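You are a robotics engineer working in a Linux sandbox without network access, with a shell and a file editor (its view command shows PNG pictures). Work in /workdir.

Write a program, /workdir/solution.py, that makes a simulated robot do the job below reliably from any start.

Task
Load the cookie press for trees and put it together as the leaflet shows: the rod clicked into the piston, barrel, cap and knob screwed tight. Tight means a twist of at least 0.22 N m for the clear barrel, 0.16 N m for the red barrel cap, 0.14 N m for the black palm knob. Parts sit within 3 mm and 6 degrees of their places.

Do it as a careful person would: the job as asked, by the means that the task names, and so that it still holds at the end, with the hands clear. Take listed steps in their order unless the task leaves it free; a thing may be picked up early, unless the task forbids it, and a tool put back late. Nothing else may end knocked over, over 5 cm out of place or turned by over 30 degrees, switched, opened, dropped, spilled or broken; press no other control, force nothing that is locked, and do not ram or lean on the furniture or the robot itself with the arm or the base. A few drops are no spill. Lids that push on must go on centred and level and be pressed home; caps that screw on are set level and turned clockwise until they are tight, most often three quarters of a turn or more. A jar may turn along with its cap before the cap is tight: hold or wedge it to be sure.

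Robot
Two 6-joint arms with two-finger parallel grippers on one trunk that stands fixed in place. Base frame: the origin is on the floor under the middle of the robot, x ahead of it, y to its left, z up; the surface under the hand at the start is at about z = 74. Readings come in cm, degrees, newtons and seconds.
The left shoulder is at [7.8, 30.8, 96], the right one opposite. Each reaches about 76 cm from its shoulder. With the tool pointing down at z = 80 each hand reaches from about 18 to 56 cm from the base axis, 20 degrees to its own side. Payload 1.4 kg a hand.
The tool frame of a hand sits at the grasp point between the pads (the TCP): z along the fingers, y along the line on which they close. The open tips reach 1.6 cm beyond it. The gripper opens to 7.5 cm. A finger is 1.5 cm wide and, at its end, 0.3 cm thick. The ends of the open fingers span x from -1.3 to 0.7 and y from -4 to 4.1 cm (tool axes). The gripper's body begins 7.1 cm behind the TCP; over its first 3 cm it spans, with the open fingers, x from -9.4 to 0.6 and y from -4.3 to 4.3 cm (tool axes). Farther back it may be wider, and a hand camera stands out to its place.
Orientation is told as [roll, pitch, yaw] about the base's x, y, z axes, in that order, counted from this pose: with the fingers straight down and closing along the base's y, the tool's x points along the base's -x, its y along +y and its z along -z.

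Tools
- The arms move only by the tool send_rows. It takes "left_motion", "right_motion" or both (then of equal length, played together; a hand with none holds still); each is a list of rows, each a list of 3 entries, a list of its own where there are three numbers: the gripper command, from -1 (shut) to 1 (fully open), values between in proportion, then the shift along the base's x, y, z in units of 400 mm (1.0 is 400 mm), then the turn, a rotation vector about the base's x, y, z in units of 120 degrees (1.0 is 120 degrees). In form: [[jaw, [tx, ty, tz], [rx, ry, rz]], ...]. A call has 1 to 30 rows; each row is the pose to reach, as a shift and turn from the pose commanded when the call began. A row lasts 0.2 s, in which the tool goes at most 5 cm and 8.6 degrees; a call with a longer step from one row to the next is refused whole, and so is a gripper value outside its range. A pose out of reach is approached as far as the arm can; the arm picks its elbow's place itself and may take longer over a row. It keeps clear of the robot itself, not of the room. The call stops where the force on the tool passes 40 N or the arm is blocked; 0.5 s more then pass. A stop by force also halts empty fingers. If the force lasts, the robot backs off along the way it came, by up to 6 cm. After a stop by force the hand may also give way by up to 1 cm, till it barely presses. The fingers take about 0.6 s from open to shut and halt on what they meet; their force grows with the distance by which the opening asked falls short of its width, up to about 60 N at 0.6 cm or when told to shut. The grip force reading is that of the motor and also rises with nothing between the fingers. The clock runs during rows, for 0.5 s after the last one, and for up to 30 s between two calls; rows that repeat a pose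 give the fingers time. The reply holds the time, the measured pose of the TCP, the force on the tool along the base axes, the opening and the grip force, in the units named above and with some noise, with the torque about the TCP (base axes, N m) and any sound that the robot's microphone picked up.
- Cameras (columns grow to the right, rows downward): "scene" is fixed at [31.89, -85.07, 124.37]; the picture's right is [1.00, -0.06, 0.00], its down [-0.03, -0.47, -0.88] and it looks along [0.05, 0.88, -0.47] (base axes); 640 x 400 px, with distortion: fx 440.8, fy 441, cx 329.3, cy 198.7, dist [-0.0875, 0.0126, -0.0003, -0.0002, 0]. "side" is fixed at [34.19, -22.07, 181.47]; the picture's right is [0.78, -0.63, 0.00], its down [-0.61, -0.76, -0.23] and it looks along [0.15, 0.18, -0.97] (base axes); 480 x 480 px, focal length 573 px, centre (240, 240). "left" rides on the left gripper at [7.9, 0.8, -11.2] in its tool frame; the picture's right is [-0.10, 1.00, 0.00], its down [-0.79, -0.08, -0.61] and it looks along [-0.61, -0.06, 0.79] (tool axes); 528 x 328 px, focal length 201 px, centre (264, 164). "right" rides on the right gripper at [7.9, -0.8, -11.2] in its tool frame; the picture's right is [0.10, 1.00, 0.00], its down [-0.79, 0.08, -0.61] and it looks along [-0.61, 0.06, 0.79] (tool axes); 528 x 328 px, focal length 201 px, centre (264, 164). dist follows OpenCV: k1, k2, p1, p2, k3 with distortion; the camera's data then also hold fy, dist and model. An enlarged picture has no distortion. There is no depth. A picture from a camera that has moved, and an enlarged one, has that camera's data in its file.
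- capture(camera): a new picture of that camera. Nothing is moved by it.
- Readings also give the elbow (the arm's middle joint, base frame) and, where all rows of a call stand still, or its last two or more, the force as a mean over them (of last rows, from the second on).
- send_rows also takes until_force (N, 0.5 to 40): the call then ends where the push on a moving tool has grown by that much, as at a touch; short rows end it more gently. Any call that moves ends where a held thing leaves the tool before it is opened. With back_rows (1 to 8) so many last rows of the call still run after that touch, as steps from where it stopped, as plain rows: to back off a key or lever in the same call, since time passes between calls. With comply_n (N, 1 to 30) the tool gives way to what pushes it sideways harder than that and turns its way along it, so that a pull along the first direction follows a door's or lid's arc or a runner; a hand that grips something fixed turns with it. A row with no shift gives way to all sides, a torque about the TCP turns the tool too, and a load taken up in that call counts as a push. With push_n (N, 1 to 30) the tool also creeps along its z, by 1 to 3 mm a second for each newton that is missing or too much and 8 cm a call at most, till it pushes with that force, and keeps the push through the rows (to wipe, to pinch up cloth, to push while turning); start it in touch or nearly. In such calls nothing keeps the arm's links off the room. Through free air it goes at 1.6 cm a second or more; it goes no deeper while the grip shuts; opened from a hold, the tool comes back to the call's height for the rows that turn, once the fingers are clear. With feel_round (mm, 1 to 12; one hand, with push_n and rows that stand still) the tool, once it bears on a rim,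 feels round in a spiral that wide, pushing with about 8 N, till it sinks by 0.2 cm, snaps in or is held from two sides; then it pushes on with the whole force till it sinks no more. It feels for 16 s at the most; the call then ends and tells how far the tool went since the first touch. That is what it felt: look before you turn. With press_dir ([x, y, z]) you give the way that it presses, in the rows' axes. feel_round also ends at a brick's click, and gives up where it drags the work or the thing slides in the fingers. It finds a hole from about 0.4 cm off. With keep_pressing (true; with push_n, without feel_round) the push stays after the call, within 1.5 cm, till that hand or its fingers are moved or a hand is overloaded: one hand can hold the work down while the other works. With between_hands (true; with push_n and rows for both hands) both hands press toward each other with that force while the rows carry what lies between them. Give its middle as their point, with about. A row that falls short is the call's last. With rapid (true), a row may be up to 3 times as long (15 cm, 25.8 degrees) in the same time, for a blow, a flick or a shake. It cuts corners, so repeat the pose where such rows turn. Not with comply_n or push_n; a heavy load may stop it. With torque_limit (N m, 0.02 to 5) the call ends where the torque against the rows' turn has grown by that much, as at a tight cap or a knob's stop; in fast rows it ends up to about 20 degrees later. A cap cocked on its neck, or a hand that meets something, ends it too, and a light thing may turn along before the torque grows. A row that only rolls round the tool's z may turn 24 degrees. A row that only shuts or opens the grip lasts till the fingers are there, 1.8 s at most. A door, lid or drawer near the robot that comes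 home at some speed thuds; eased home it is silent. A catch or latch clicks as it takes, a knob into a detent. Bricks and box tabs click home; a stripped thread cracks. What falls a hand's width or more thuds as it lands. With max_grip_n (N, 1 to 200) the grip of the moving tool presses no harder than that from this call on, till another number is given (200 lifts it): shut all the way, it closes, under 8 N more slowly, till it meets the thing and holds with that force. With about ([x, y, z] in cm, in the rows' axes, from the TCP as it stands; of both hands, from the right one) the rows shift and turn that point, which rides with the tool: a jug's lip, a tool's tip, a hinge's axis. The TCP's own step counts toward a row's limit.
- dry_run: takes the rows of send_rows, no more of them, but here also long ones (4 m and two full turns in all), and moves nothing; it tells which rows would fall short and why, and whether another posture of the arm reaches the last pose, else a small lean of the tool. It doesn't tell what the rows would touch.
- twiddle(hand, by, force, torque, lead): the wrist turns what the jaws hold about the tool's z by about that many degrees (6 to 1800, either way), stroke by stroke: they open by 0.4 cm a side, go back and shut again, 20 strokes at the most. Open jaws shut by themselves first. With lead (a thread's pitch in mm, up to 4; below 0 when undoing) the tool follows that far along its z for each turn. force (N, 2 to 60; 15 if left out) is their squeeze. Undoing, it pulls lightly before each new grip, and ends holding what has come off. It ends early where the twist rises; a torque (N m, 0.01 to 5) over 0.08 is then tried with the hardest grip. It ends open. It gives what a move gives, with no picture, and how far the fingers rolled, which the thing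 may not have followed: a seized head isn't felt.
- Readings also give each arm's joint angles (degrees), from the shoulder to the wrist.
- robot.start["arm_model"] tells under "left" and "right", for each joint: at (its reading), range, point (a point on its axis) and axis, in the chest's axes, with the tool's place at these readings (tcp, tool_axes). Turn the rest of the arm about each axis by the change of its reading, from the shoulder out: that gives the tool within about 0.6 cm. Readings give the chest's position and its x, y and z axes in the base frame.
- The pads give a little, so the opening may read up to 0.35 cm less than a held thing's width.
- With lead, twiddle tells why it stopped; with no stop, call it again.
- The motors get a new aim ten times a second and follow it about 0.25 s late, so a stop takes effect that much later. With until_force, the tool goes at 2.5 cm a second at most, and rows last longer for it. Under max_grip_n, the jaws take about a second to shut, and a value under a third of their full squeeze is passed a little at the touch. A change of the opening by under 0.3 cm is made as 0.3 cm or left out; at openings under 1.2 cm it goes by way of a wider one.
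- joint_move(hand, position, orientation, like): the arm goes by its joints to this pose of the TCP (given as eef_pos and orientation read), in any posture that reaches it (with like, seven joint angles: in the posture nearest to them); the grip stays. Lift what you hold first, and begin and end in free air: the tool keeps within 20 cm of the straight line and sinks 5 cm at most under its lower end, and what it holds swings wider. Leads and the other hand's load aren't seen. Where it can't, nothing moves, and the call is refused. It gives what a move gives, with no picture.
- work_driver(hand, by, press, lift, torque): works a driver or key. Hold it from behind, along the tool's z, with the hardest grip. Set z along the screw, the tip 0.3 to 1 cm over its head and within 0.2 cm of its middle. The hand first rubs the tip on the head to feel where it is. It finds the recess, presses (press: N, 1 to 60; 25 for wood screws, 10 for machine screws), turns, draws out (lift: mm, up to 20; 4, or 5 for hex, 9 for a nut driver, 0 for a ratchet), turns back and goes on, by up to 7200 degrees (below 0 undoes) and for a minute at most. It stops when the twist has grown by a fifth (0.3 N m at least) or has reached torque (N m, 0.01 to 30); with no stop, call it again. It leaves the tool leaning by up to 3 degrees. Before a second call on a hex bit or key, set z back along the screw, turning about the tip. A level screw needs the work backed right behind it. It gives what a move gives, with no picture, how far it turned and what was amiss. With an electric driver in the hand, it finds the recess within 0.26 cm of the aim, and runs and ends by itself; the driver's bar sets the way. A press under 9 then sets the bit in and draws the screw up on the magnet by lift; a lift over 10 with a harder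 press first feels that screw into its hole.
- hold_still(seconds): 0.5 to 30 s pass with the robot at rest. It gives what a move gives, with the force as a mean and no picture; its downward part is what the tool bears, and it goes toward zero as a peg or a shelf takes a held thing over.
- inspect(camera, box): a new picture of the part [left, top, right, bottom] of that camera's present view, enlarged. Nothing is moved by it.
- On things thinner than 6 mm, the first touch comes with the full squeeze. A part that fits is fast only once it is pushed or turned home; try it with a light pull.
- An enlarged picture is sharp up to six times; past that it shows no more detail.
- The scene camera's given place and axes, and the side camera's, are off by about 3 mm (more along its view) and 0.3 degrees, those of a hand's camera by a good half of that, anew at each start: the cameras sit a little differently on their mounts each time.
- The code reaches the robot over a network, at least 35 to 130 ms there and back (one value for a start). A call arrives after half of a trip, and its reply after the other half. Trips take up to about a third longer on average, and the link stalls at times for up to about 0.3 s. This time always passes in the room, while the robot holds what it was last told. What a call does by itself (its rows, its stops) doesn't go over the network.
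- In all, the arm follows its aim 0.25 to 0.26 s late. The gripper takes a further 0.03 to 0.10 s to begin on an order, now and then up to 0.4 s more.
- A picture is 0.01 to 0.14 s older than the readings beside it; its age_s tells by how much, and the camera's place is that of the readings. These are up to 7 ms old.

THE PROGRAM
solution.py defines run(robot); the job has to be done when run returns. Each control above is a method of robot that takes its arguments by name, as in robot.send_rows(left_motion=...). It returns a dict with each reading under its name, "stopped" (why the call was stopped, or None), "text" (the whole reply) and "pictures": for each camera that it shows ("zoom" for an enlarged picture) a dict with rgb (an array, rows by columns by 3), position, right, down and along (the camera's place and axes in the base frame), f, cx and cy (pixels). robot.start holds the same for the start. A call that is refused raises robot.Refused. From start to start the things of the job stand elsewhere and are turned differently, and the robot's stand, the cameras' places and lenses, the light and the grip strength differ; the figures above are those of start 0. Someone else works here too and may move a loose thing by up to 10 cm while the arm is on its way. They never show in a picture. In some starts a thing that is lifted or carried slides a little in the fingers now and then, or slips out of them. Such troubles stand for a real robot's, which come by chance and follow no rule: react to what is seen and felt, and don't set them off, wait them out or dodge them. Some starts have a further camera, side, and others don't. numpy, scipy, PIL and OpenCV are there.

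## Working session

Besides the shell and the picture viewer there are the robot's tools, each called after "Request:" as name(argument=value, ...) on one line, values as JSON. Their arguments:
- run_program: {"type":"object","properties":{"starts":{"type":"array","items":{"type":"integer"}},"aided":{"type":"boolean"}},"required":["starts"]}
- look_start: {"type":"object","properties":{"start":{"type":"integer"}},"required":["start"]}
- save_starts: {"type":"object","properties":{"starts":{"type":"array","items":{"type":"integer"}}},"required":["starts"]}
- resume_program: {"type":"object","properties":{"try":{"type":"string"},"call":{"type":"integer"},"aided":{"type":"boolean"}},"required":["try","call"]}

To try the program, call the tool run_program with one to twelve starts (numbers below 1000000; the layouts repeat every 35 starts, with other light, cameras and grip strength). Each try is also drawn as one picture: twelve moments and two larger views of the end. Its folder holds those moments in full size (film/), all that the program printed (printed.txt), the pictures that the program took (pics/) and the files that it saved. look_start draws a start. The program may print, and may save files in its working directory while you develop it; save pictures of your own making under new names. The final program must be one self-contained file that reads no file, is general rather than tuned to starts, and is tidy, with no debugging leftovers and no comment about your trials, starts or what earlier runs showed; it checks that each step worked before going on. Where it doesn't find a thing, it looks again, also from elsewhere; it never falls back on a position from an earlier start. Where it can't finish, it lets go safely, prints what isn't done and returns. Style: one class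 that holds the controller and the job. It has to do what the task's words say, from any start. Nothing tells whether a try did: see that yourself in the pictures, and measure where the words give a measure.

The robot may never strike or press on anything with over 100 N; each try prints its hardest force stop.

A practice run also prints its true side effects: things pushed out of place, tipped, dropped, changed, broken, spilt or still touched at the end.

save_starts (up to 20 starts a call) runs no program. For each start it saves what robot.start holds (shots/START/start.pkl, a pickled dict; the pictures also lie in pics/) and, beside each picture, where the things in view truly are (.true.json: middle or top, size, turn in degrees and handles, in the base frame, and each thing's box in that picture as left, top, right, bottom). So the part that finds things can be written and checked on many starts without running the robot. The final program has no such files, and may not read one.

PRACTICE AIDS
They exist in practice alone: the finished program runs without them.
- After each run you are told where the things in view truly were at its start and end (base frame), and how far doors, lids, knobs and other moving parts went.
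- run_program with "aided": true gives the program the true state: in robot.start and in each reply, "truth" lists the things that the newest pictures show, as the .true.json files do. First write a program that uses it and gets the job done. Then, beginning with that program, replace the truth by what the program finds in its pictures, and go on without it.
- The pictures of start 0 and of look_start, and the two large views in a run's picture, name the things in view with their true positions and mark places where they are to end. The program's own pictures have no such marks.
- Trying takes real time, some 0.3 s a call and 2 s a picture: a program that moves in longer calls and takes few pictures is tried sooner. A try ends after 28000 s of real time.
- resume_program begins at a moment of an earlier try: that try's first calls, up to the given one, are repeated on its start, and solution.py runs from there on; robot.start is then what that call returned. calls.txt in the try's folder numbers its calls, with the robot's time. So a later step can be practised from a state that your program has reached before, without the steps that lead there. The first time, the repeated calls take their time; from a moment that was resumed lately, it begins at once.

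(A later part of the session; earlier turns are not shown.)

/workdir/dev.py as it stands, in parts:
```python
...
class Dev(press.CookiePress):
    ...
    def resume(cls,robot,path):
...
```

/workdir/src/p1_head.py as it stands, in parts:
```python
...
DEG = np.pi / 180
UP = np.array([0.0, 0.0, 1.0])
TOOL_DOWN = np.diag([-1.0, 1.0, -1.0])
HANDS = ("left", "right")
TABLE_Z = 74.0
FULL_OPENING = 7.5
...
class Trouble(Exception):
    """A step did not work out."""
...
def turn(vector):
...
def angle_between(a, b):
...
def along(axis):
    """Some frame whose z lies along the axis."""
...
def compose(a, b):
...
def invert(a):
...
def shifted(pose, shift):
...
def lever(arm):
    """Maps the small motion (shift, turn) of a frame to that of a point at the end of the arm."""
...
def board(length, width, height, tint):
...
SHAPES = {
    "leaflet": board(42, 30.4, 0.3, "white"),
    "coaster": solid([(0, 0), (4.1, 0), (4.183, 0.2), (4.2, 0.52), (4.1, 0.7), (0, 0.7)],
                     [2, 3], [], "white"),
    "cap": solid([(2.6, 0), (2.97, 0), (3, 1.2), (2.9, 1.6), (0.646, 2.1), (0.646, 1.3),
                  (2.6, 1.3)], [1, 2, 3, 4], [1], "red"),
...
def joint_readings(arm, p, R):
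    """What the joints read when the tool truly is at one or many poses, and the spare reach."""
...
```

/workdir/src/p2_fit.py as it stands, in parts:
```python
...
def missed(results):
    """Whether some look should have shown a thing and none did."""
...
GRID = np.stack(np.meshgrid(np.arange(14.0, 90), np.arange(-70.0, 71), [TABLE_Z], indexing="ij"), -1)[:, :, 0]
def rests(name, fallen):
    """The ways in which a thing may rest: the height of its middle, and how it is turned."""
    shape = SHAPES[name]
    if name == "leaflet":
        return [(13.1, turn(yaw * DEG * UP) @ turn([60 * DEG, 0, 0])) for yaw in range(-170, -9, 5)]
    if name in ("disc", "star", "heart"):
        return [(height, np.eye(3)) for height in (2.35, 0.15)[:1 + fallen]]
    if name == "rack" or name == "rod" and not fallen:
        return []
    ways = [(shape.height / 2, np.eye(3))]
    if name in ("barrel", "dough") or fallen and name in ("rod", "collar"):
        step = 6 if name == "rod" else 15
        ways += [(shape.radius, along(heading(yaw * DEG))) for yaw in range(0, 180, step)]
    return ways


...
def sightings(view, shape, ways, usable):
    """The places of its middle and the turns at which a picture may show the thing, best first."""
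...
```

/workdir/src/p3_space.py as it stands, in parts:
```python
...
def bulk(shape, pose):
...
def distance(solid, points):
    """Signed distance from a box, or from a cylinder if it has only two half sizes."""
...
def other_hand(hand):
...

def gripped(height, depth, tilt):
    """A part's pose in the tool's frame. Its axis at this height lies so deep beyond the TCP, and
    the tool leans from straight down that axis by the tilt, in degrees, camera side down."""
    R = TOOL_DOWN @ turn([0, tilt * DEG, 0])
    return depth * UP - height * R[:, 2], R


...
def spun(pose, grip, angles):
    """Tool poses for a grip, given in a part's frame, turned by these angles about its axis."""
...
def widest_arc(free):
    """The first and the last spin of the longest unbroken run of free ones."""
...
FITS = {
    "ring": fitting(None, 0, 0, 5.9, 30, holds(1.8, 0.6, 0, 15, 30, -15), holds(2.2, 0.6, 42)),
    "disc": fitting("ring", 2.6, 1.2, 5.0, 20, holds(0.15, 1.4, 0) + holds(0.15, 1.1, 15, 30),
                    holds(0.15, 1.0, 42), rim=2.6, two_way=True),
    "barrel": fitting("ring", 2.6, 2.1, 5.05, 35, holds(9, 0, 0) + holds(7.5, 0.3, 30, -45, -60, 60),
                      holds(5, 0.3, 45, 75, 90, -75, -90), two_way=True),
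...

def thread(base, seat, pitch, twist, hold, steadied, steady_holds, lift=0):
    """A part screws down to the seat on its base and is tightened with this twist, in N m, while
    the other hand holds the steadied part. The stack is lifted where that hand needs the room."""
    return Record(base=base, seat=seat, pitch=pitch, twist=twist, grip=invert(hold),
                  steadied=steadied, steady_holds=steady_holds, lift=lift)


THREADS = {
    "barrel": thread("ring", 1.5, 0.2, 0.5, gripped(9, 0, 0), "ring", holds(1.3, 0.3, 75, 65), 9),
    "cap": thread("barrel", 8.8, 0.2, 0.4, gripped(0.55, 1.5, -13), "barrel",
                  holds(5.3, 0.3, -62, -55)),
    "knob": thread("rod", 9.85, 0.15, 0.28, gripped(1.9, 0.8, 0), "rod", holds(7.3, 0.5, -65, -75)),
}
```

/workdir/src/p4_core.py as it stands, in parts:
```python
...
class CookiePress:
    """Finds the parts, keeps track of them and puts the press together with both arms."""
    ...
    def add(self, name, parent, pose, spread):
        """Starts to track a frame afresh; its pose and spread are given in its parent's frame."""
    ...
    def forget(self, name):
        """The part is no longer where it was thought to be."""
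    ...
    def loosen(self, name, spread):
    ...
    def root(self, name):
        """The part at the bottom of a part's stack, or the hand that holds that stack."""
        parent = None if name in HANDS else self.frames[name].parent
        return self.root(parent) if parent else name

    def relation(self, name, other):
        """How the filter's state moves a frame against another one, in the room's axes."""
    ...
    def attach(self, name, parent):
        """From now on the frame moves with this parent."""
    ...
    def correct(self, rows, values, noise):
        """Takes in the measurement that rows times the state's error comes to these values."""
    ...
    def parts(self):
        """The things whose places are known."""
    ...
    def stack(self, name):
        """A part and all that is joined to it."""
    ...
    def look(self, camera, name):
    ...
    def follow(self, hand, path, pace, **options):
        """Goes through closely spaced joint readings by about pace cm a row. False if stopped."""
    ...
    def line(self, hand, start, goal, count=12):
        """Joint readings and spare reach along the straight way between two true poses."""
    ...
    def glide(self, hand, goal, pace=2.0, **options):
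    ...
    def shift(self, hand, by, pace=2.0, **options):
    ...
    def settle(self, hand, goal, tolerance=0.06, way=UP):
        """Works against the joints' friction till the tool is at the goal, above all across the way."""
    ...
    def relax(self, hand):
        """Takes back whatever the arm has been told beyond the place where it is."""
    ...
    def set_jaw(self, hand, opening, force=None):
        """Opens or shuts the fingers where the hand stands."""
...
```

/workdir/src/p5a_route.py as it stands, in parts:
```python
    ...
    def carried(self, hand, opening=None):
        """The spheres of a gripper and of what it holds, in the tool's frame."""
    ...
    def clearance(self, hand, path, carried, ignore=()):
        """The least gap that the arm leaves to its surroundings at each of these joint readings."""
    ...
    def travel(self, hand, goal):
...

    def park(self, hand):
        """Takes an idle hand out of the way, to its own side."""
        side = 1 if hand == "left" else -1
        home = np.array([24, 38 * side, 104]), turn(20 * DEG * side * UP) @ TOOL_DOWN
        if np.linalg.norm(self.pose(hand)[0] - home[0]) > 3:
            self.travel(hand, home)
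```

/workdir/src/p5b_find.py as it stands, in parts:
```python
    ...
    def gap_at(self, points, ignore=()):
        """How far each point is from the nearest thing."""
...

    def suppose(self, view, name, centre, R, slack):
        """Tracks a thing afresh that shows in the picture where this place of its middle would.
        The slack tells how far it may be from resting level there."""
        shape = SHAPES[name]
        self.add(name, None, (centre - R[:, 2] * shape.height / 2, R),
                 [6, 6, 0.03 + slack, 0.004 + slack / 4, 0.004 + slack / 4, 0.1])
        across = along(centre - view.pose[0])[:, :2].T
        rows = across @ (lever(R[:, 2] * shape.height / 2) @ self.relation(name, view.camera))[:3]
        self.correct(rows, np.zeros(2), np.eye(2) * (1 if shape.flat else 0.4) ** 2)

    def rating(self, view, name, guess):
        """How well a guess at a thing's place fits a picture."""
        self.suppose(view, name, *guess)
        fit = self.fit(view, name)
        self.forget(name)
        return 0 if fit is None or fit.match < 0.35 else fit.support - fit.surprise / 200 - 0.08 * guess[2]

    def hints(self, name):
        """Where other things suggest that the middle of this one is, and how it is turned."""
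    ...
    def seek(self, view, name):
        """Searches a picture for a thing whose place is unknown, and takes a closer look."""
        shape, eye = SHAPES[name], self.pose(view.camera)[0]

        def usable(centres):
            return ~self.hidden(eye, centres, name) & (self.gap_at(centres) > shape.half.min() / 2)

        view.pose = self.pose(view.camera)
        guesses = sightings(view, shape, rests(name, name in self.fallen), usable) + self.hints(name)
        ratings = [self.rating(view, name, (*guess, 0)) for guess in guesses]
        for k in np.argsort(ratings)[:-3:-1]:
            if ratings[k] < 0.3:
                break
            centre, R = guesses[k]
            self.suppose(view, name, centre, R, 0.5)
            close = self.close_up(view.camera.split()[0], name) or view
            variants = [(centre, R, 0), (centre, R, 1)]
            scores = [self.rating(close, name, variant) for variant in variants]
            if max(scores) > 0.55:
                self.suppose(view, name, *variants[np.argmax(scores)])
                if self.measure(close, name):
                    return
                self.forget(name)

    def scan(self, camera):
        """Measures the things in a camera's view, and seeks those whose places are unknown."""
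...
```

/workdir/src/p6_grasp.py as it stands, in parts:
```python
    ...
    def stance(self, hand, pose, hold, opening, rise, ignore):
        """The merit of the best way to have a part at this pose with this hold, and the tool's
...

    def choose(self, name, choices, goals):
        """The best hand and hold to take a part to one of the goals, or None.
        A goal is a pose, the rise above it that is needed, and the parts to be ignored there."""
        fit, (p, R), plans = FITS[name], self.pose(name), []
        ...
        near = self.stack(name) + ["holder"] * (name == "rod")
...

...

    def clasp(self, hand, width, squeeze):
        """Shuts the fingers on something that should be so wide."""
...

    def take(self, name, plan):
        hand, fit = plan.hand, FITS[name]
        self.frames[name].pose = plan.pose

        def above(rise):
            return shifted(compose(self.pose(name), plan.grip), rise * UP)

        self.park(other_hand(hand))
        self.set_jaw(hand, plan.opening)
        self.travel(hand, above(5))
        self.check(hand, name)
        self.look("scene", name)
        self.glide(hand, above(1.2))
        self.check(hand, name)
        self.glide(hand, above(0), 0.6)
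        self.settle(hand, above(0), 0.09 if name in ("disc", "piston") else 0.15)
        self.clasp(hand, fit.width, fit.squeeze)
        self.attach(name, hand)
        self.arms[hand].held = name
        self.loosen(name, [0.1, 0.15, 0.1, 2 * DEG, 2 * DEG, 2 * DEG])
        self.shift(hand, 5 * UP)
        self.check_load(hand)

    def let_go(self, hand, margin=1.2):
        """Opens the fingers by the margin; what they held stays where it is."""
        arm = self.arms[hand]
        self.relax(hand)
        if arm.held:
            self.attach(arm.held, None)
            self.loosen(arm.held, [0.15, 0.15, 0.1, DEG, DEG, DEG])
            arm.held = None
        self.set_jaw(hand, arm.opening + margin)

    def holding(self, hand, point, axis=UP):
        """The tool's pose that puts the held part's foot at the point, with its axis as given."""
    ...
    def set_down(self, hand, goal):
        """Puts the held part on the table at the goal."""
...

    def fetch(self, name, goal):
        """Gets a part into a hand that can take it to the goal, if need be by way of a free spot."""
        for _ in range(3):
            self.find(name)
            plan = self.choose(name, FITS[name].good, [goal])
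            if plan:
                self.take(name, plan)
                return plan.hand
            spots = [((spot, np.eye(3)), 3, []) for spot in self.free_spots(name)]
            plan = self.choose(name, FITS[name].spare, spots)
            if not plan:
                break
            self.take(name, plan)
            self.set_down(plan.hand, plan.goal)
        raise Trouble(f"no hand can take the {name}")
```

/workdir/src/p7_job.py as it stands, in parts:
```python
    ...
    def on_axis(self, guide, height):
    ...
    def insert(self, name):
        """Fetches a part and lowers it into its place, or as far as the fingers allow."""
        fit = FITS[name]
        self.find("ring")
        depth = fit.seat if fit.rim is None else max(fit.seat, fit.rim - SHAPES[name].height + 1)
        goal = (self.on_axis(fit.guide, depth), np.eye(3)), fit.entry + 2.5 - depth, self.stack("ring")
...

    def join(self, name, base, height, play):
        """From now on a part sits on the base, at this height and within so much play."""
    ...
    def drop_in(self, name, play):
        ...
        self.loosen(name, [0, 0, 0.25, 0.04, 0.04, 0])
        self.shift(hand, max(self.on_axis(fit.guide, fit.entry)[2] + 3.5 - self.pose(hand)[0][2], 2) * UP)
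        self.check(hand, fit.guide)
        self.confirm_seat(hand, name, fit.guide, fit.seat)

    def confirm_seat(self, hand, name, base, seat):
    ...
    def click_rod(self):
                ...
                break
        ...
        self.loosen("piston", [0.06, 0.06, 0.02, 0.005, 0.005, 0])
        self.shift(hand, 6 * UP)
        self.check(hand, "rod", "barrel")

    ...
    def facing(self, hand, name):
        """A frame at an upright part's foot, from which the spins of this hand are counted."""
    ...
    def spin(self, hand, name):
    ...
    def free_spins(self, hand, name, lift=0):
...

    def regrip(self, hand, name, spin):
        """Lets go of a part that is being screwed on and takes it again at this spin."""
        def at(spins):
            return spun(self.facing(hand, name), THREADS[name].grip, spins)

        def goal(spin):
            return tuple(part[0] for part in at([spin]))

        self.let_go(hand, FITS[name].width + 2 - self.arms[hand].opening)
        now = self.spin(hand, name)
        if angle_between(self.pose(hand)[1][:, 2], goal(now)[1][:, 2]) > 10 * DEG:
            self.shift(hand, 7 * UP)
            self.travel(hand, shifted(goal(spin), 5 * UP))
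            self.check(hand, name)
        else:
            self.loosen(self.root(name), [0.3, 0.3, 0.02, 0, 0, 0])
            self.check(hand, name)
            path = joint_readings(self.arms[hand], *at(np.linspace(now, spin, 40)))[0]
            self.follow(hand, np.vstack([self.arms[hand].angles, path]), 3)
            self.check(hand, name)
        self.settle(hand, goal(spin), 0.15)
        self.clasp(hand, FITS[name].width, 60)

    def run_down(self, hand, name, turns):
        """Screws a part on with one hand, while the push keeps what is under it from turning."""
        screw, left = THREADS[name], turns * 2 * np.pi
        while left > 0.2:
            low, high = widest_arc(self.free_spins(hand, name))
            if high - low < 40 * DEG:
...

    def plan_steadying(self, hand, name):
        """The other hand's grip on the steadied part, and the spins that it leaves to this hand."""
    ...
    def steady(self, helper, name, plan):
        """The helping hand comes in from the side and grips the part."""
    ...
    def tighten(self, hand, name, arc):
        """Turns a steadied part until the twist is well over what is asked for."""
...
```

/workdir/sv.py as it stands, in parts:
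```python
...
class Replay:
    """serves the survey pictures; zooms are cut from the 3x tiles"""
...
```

```bash
cd /workdir; python - <<'E'
p='src/p1_head.py'; s=open(p).read()
s=s.replace('board(42, 30.4, 0.3, "white")','board(42.1, 30.25, 0.3, "white")'); open(p,'w').write(s)
p='src/p2_fit.py'; s=open(p).read()
s=s.replace('[(13.1, turn','[(13.3, turn'); open(p,'w').write(s)

p='src/p3_space.py'; s=open(p).read()
s=s.replace('''def gripped(height''','''def station(hand, x, y, z, yaw, tilt):
    """A tool pose, given for the left hand with its angles in degrees, and mirrored for the right."""
    side = 1 if hand == "left" else -1
    return np.array([x, side * y, z], float), turn(side * yaw * DEG * UP) @ turn([0, -tilt * DEG, 0]) @ TOOL_DOWN


HOME = (26, 38, 106, 10, 20)
LOOKOUTS = [(27, 26, 100, -10, 0), (36, 24, 106, -15, 30), (36, 10, 104, -20, 16), (42, 36, 100, 10, 12)]
BEST_SITE = np.array([30.5, 0, TABLE_Z])


def gripped(height''')
s=s.replace('''def thread(base, seat, pitch, twist, hold, steadied, steady_holds, lift=0):''','''def thread(base, seat, pitch, turns, twist, hold, steadied, steady_holds, lift=0):''')
s=s.replace("pitch=pitch, twist=twist,","pitch=pitch, turns=turns, twist=twist,")
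s=s.replace('"ring", 1.5, 0.2, 0.5,','"ring", 1.5, 0.2, 3.1, 0.5,').replace('8.8, 0.2, 0.4,','8.8, 0.2, 3.1, 0.4,').replace('9.85, 0.15, 0.28,','9.85, 0.13, 5, 0.28,')
open(p,'w').write(s)

p='src/p4_core.py'; s=open(p).read()
s=s.replace('''        parent = None if name in HANDS else self.frames[name].parent
''','''        parent = self.frames[name].parent if name in self.frames else None
''')
s=s.replace('''            self.forget(name)
            raise Trouble(f"the {name} slipped''','''            self.forget(name)
            self.fallen.add(name)
            raise Trouble(f"the {name} slipped''')
open(p,'w').write(s)

p='src/p5a_route.py'; s=open(p).read()
a=s.index("    def park(self")
s=s[:a]+'''    def park(self, hand):
        """Takes an idle hand out of the way, to its own side."""
        home = station(hand, *HOME)
        if np.linalg.norm(self.pose(hand)[0] - home[0]) > 4:
            self.travel(hand, home)

    def retreat(self, hand):
        """Backs a hand away from whatever is round its fingers."""
        p, R = self.pose(hand)
        if R[2, 2] > -0.6 and not self.arms[hand].held and self.gap_at(p) < 1 and p[2] > TABLE_Z + 5:
            return self.shift(hand, -7 * R[:, 2])
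        spheres = self.carried(hand)
        lowest = p[2] + (spheres[:, :3] @ R[2] - spheres[:, 3]).min()
        near = [bulk(SHAPES[name], self.pose(name)) for name in self.parts()
                if self.root(name) != hand and not SHAPES[name].flat]
        tops = [solid.centre[2] + solid.half[0] * np.hypot(*solid.axes[:2, 2]) + solid.half[1] * abs(solid.axes[2, 2])
                for solid in near if np.linalg.norm((solid.centre - p)[:2]) < 6]
        rise = max(tops + [TABLE_Z + 2]) + 2 - lowest
        return rise < 0.5 or self.shift(hand, rise * UP)
'''
open(p,'w').write(s)

p='src/p5b_find.py'; s=open(p).read()
a=s.index("    def suppose("); b=s.index("    def rating(")
s=s[:a]+'''    def suppose(self, view, name, centre, R, slack):
        """Tracks a thing or its stack afresh, as showing in the picture where this place of its
        middle would. The slack tells how far it may be from resting level there."""
        shape, root = SHAPES[name], self.root(name)
        pose = centre - R[:, 2] * shape.height / 2, R
        if root != name:
            pose = compose(pose, compose(invert(self.pose(name)), self.pose(root)))
        self.add(root, None, pose, [6, 6, 0.03 + slack, 0.004 + slack / 4, 0.004 + slack / 4, 0.1])
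        across = along(centre - view.pose[0])[:, :2].T
        rows = across @ (lever(R[:, 2] * shape.height / 2) @ self.relation(name, view.camera))[:3]
        self.correct(rows, np.zeros(2), np.eye(2) * (1 if shape.flat else 0.4) ** 2)

'''+s[b:]
s=s.replace('''        fit = self.fit(view, name)
        self.forget(name)''','''        fit = self.fit(view, name)
        self.forget(self.root(name))''').replace('''                    return
                self.forget(name)
''','''                    return
                self.forget(self.root(name))
''')
s=s.replace('''        guesses = sightings(view, shape, rests(name, name in self.fallen), usable) + self.hints(name)
''','''        if self.root(name) == name:
            guesses = sightings(view, shape, rests(name, name in self.fallen), usable) + self.hints(name)
        else:
            height = self.height(name, self.root(name)) + shape.height / 2
            guesses = sightings(view, shape, [(height, np.eye(3))], usable)
''')
s+='''
    def vantages(self, lookouts):
        """Moves the hands from one lookout to the next, and yields each camera as it is ready."""
        for hand in HANDS:
            self.park(hand)
        yield "scene"
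        for hand in HANDS:
            for lookout in lookouts:
                goal = station(hand, *lookout)
                if self.clearance(hand, joint_readings(self.arms[hand], *goal)[0][None], self.carried(hand)) > 2:
                    self.travel(hand, goal)
                    yield hand
            self.park(hand)

    def find(self, name):
        """Looks for a thing until its place is known: from where the cameras are, then from elsewhere."""
        if name in self.parts():
            return
        for cameras in (HANDS + ("scene",), self.vantages(LOOKOUTS), self.vantages(LOOKOUTS[::-1])):
            for camera in cameras:
                self.scan(camera)
                if name in self.parts():
                    return
            self.fallen.add(name)
        raise Trouble(f"the {name} is nowhere to be seen")

    def free_spots(self, name, count):
        """Some places on the table, the best first, with room to set a part down and take it again."""
        rest = self.stack(name)
        own = np.min([distance(bulk(SHAPES[part], self.pose(part)), GRID) for part in rest], 0) < 2
        inland = ndimage.distance_transform_edt(ndimage.binary_closing(self.table | own, np.ones((2, 2))))
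        room = np.minimum(self.gap_at(GRID + UP, rest), self.gap_at(GRID + 7 * UP, rest) - 2)
        merit = np.minimum(room, 8) + np.minimum(inland, 7) - np.linalg.norm(GRID - BEST_SITE, axis=2) / 2
        merit[(inland < SHAPES[name].radius + 1.5) | (room < SHAPES[name].radius + 1.5)] = -np.inf
        spots = []
        while len(spots) < count and merit.max() > -np.inf:
            spots.append(GRID.reshape(-1, 3)[merit.argmax()])
            merit[np.linalg.norm(GRID - spots[-1], axis=2) < 5] = -np.inf
        return spots
'''
open(p,'w').write(s)

p='src/p6_grasp.py'; s=open(p).read()
a=s.index("    def choose(self"); b=s.index("    def clasp(self")
s=s[:a]+'''    def choose(self, name, pose, choices, goals):
        """The best hand and hold to take a part from this pose to one of the goals, or None.
        A goal is a pose, the rise above it that is needed, and the parts to be ignored there."""
        fit, (p, R), plans = FITS[name], pose, []
        ends = [(p, R), (p + R[:, 2] * SHAPES[name].height, R * [1, -1, -1])][:1 + fit.two_way]
        near, opening = self.stack(name) + ["holder"] * (name == "rod"), min(fit.width + 2, FULL_OPENING)
        for hand in HANDS:
            for rank, hold in enumerate(choices):
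                takes = [self.stance(hand, pose, hold, opening, 5, near) + (pose,) for pose in ends]
                merit, grip, pose = max(takes, key=lambda take: take[0])
                for goal in goals if merit > -np.inf else ():
                    there = self.stance(hand, goal[0], hold, fit.width + 1, goal[1], near + goal[2])[0]
                    plans.append(Record(merit=merit + there - 0.3 * rank, hand=hand, grip=grip,
                                        pose=pose, opening=opening, goal=goal[0], near=near))
        return max((plan for plan in plans if plan.merit > -np.inf), key=lambda plan: plan.merit,
                   default=None)

    def check(self, camera, *names):
        """Makes sure that a loose part or a stack is still about where it was, and measures it."""
        root, results = self.root(names[0]), []
        for eye, doubt in ((camera, 0.05), (camera, 0.5), ("scene", 0)):
            if doubt < 0.5 or missed(results):
                self.loosen(root, np.array([1, 1, 0.2, 0.03, 0.03, 0.1]) * doubt)
                results += [self.look(eye, name) for name in names]
            if True in results:
                return
        if missed(results):
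            self.forget(root)
            raise Trouble(f"the {names[0]} is not where it was")

    def check_load(self, hand):
        """Measures how the held part sits in the fingers, in which it may have slid."""
        name = self.arms[hand].held
        for doubt in (0.04, 0.5):
            self.loosen(name, [doubt, 0.02, doubt, 0.005, doubt / 3, 0.005])
            if any([self.look(hand, part) for part in self.stack(name)]):
                return
        raise Trouble(f"the {name} is not seen in the {hand} hand")

'''+s[b:]
a=s.index("    def take(self"); b=s.index("    def let_go(self")
s=s[:a]+'''    def take(self, name, plan):
        """Picks a part up as planned, looking at it anew on the way down."""
        hand, fit, frame = plan.hand, FITS[name], self.frames[name]
        frame.pose = plan.pose

        def above(rise):
            return shifted(compose(self.pose(name), plan.grip), rise * UP)

        self.park(other_hand(hand))
        self.set_jaw(hand, plan.opening)
        self.travel(hand, above(5))
        self.scan(hand)
        if self.frames[name] is not frame or not frame.shape:
            raise Trouble(f"the {name} has been moved")
        self.check(hand, name)
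        self.look("scene", name)
        if self.clearance(hand, self.line(hand, above(5), above(0))[0], self.carried(hand), plan.near).min() < -0.3:
            raise Trouble(f"something is in the way to the {name}")
        self.glide(hand, above(1.2))
        self.check(hand, name)
        self.glide(hand, above(0), 0.6)
        self.settle(hand, above(0), 0.09 if name in ("disc", "piston") else 0.15)
        self.clasp(hand, fit.width, fit.squeeze)
        self.lift(hand, name, 5)

    def lift(self, hand, name, rise):
        """Lifts a part or a stack that the fingers have shut on."""
        self.attach(name, hand)
        self.arms[hand].held = name
        self.loosen(name, [0.1, 0.15, 0.1, 2 * DEG, 2 * DEG, 2 * DEG])
        self.shift(hand, rise * UP)
        self.check_load(hand)

'''+s[b:]
s=s.replace('''        self.shift(hand, 5 * UP)
        self.check(hand, name)
''','''        self.set_jaw(hand, arm.opening + 1)
        self.retreat(hand)
        self.check(hand, *self.stack(name))
''')
a=s.index("    def fetch(self")
s=s[:a]+'''    def fetch(self, name, goal):
        """Gets a part into a hand that can take it to the goal, if need be by way of a free spot."""
        fit = FITS[name]
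        for _ in range(3):
            if self.root(name) in HANDS:
                return self.root(name)
            self.find(name)
            plan = self.choose(name, self.pose(name), fit.good, [goal])
            if plan:
                self.take(name, plan)
                return plan.hand
            spots = [(spot, np.eye(3)) for spot in self.free_spots(name, 10)]
            spots = [(spot, 3, []) for spot in spots if self.choose(name, spot, fit.good[:2], [goal])]
            plan = self.choose(name, self.pose(name), fit.spare, spots)
            if not plan:
                break
            self.take(name, plan)
            self.set_down(plan.hand, plan.goal)
        raise Trouble(f"no hand can take the {name}")
'''
open(p,'w').write(s)

p='src/p7_job.py'; s=open(p).read()
s=s.replace('''        self.find("ring")
        depth =''','''        self.scan("scene")
        self.find("ring")
        depth =''')
s=s.replace('''        self.shift(hand, max(self.on_axis(fit.guide, fit.entry)[2] + 3.5 - self.pose(hand)[0][2], 2) * UP)
''','''        self.retreat(hand)
''').replace('''        self.shift(hand, 6 * UP)
        self.check(hand, "rod", "barrel")''','''        self.retreat(hand)
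        self.check(hand, "rod", "barrel")''')
a=s.index("    def regrip(self"); b=s.index("    def run_down(self")
s=s[:a]+'''    def regrip(self, hand, name, spin):
        """Takes a part that is being screwed on at this spin, letting go of it first if need be."""
        def at(spins):
            return spun(self.facing(hand, name), THREADS[name].grip, spins)

        def goal(spin):
            return tuple(part[0] for part in at([spin]))

        self.let_go(hand, FITS[name].width + 2 - self.arms[hand].opening)
        now, (p, R) = self.spin(hand, name), self.pose(hand)
        if angle_between(R[:, 2], goal(now)[1][:, 2]) > 10 * DEG or np.linalg.norm(p - goal(now)[0]) > 2:
            self.retreat(hand)
            self.travel(hand, shifted(goal(spin), (self.stack_top() - goal(spin)[0][2] + 3) * UP))
            self.check(hand, name)
            self.glide(hand, shifted(goal(spin), UP))
        else:
            self.loosen(self.root(name), [0.3, 0.3, 0.02, 0, 0, 0])
            self.check(hand, name)
            path = joint_readings(self.arms[hand], *at(np.linspace(now, spin, 40)))[0]
            self.follow(hand, np.vstack([self.arms[hand].angles, path]), 3)
        self.check(hand, name, THREADS[name].base)
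        self.settle(hand, goal(spin), 0.15)
        self.clasp(hand, FITS[name].width, 60)

    def stack_top(self):
        return max(self.on_axis(name, SHAPES[name].height)[2] for name in self.stack("ring"))

'''+s[b:]
s+='''
    def screw_on(self, name):
        """Sets a part on its thread, runs it down and tightens it against the other hand."""
        screw = THREADS[name]
        if self.root(name) != "ring":
            hand = self.insert(name)
            self.let_go(hand)
            self.join(name, screw.base, self.height(name, screw.base), 0.05)
        self.find("ring")
        hand = max(HANDS, key=lambda hand: np.ptp(widest_arc(self.free_spins(hand, name)))
                   + (self.gap_at(self.pose(hand)[0]) < 2))
        helper = other_hand(hand)
        self.retreat(helper)
        self.park(helper)
        self.run_down(hand, name, screw.turns)
        plan = self.plan_steadying(hand, name)
        self.regrip(hand, name, plan.arc[1])
        site = self.pose("ring")[0]
        if screw.lift:
            self.lift(hand, "ring", screw.lift)
        self.steady(helper, screw.steadied, plan)
        self.tighten(hand, name, plan.arc)
        if screw.lift:
            self.attach("ring", hand)
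            self.arms[hand].held = "ring"
        self.let_go(helper, 3)
        self.retreat(helper)
        self.park(helper)
        if screw.lift:
            self.set_down(hand, (site * [1, 1, 0] + TABLE_Z * UP, np.eye(3)))
        else:
            self.let_go(hand, 2.5)
            self.retreat(hand)
            self.check(hand, *self.stack(name)[::-1])
        self.confirm_seat(hand, name, screw.base, screw.seat)

    # ---- the job

    def survey(self):
        for camera in self.vantages(LOOKOUTS[:2]):
            self.scan(camera)
        self.find("leaflet")

    def place_ring(self):
        """Stands the foot ring where both hands can work on it."""
        self.find("ring")
        spots = self.free_spots("ring", 1)
        if not spots:
            raise Trouble("there is no room to work on the table")
        if self.root("ring") in HANDS or np.linalg.norm(self.pose("ring")[0] - spots[0]) > 1.5:
            site = spots[0], np.eye(3)
            self.set_down(self.fetch("ring", (site, 3, [])), site)

    def recover(self):
        """Gets the hands clear after a step has gone wrong."""
        for hand, arm in self.arms.items():
            self.relax(hand)
        for hand, arm in self.arms.items():
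            if not arm.held:
                self.let_go(hand, 2.5)
                self.retreat(hand)
        for hand, arm in self.arms.items():
            if arm.held:
                self.retreat(hand)

    def attempt(self, title, step, *arguments):
        """Tries a step a few times. True once it has worked."""
        for count in range(6):
            try:
                if count:
                    self.recover()
                step(*arguments)
                return True
            except (Trouble, self.robot.Refused) as trouble:
                print(f"Trouble with '{title}': {trouble}")
        return False

    def steps(self):
        return [("look over the table", self.survey),
                ("stand the foot ring up", self.place_ring),
                ("lay the tree disc into the ring", self.drop_in, "disc", 0.05),
                ("screw the barrel tight", self.screw_on, "barrel"),
                ("load the dough", self.drop_in, "dough", 0.15),
                ("put the piston in", self.drop_in, "piston", 0.07),
                ("click the rod into the piston", self.click_rod),
                ("screw the cap tight", self.screw_on, "cap"),
                ("slide the collar on", self.drop_in, "collar", 0.03),
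                ("screw the knob tight", self.screw_on, "knob")]

    def work(self):
        left = self.steps()
        while left and self.attempt(*left[0]):
            left.pop(0)
        self.attempt("clear the hands", self.stand_back)
        print("Not done: " + "; ".join(step[0] for step in left) if left else "The cookie press is ready.")

    def stand_back(self):
        """Puts down whatever is still held and takes both hands away from the work."""
        self.recover()
        for hand, arm in self.arms.items():
            if arm.held:
                for spot in self.free_spots(arm.held, 1):
                    self.set_down(hand, (spot, np.eye(3)))
            self.park(hand)


def run(robot):
    CookiePress(robot).work()
'''
open(p,'w').write(s)
E
python build.py; cat > t6.py <<'E'
from sv import *
class P(Dev): pass
for k in eval(sys.argv[1]):
    os.chdir('/tmp/o%d'%k); s=P.resume(Replay(k),'ck.pkl'); t=time.time(); out=[]
    site=s.free_spots('ring',1)[0]; goal=((site,np.eye(3)),3,[])
    def how(name,goal):
        fit=FITS[name]; plan=s.choose(name,s.pose(name),fit.good,[goal])
        if plan: return '%s:%s%.0f'%(name[:3],plan.hand[0],plan.merit)
        spots=[(q,np.eye(3)) for q in s.free_spots(name,10)]; spots=[(q,3,[]) for q in spots if s.choose(name,q,fit.good[:2],[goal])]
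        plan=s.choose(name,s.pose(name),fit.spare,spots)
        return '%s:VIA%s%s'%(name[:3],plan.hand[0],plan.goal[0][:2].astype(int)) if plan else name+':NONE(%d)'%len(spots)
    out.append(how('ring',goal)); s.rest('ring',site,np.eye(3),.1)
    for name in ('disc','barrel','dough','piston','rod','cap','collar','knob'):
        fit=FITS[name]; depth=fit.seat if fit.rim is None else max(fit.seat,fit.rim-SHAPES[name].height+1)
        out.append(how(name,((s.on_axis(fit.guide,depth),np.eye(3)),fit.entry+2.5-depth,s.stack('ring'))))
        if name in THREADS:
            sc=THREADS[name]; s.join(name,sc.base,sc.seat,.05); r=''
            for h in HANDS:
                try: pl=s.plan_steadying(h,name); a='%.0f'%(np.ptp(pl.arc)/DEG)
                except Trouble: a='X'
                r+=' %.0f/%s'%(np.ptp(widest_arc(s.free_spins(h,name)))/DEG,a)
            out.append('('+r[1:]+')')
        else: s.join(name,fit.guide,fit.seat,.05)
    print(k,'%.0fs'%(time.time()-t),site[:2],*out,flush=True)
E
(python sv.py "range(0,12,2)" > /tmp/a.txt &  python sv.py "range(1,12,2)"; wait; cat /tmp/a.txt);  (python t6.py "range(0,12,2)" > /tmp/a.txt &  python t6.py "range(1,12,2)"; wait; cat /tmp/a.txt)
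```

```text
1 19s -collar |  |  |  | 
3 16s -disc -star -heart -rack -collar |  |  |  | 
5 15s -star |  |  |  | 
7 16s  |  |  |  | 
9 16s -rod | -rod |  |  | 
11 20s  |  |  |  | 
0 18s -star |  |  |  | 
2 18s -star |  |  |  | 
4 16s  |  |  |  | 
6 15s -star |  |  |  | 
8 17s  |  |  |  | 
10 19s  |  |  |  | 
1 2s [27. -8.] rin:r9 dis:l10 bar:r9 (232/X 240/X) dou:l10 pis:r10 rod:r10 cap:r8 (60/X 247/X) col:r9 kno:r9 (15/X 240/67)
3 1s [31.  0.] rin:r8 dis:l9 bar:l8 (232/X 240/X) dou:l8 pis:l9 rod:r10 cap:r7 (240/X 240/X) col:r9 kno:l8 (232/75 240/75)
5 2s [34. -4.] rin:r9 dis:l9 bar:r8 (232/X 232/X) dou:r10 pis:r10 rod:r10 cap:r7 (52/45 240/45) col:r9 kno:r8 (0/X 232/82)
7 3s [31. -5.] rin:l9 dis:l10 bar:r8 (240/X 232/X) dou:l9 pis:l9 rod:r10 cap:VIAl[40  4] (60/45 247/45) col:r9 kno:r8 (7/X 232/75)
9 2s [36.  1.] rin:l9 dis:l9 bar:l8 (232/X 240/X) dou:l8 pis:r10 rod:r10 cap:r5 (75/45 67/X) col:r9 knob:NONE(0) (22/X 30/X)
11 2s [37.  1.] rin:l9 dis:l10 bar:l9 (232/X 232/X) dou:l10 pis:r9 rod:r10 cap:r7 (60/45 75/45) col:r9 knob:NONE(0) (15/X 45/45)
0 2s [31.  0.] rin:r8 dis:l10 bar:l8 (232/X 232/X) dou:l9 pis:l9 rod:r10 cap:r7 (97/45 240/45) col:r9 kno:r8 (68/67 232/75)
2 2s [29. -8.] rin:r8 dis:l9 bar:l8 (232/X 240/X) dou:r10 pis:r10 rod:r10 cap:r7 (52/45 255/X) col:r9 kno:r9 (0/X 240/75)
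4 2s [27. -4.] rin:r9 dis:l10 bar:r8 (232/X 240/X) dou:l10 pis:l9 rod:r10 cap:r8 (90/X 247/X) col:r9 kno:r5 (75/60 240/60)
6 2s [31.  2.] rin:l8 dis:l10 bar:l8 (232/X 232/X) dou:l10 pis:l9 rod:r9 cap:r7 (247/45 82/45) col:r9 knob:NONE(0) (232/82 52/45)
8 2s [27.  3.] rin:r8 dis:l10 bar:l9 (240/X 232/X) dou:l10 pis:l10 rod:r10 cap:r7 (240/X 247/X) col:l9 kno:r8 (240/67 232/67)
10 1s [26. -8.] rin:r9 dis:l9 bar:r9 (232/X 240/X) dou:l10 pis:r9 rod:r10 cap:r8 (67/X 255/X) col:r9 kno:r9 (15/X 240/67)
```

```bash
cd /workdir; ls; wc -l src/*.py
```

```text
__pycache__
build.py
c1.py
c2.py
c3.py
cal0.pkl
cal0.py
d1.py
d2.py
dev.py
dev0.py
ex.py
fit0.py
g0.py
k1.py
kin0.py
lg
mont.py
off.py
offcal.pkl
pics
press.py
prof0.py
prof1.py
prof2.py
runs
shots
solution.py
src
start0
sv.py
t1.py
t2.py
t3.py
t4.py
t5.py
t6.py
v
  344 src/p1_head.py
  272 src/p2_fit.py
  148 src/p3_space.py
  286 src/p4_core.py
   88 src/p5a_route.py
  124 src/p5b_find.py
  166 src/p6_grasp.py
  352 src/p7_job.py
 1780 total
```

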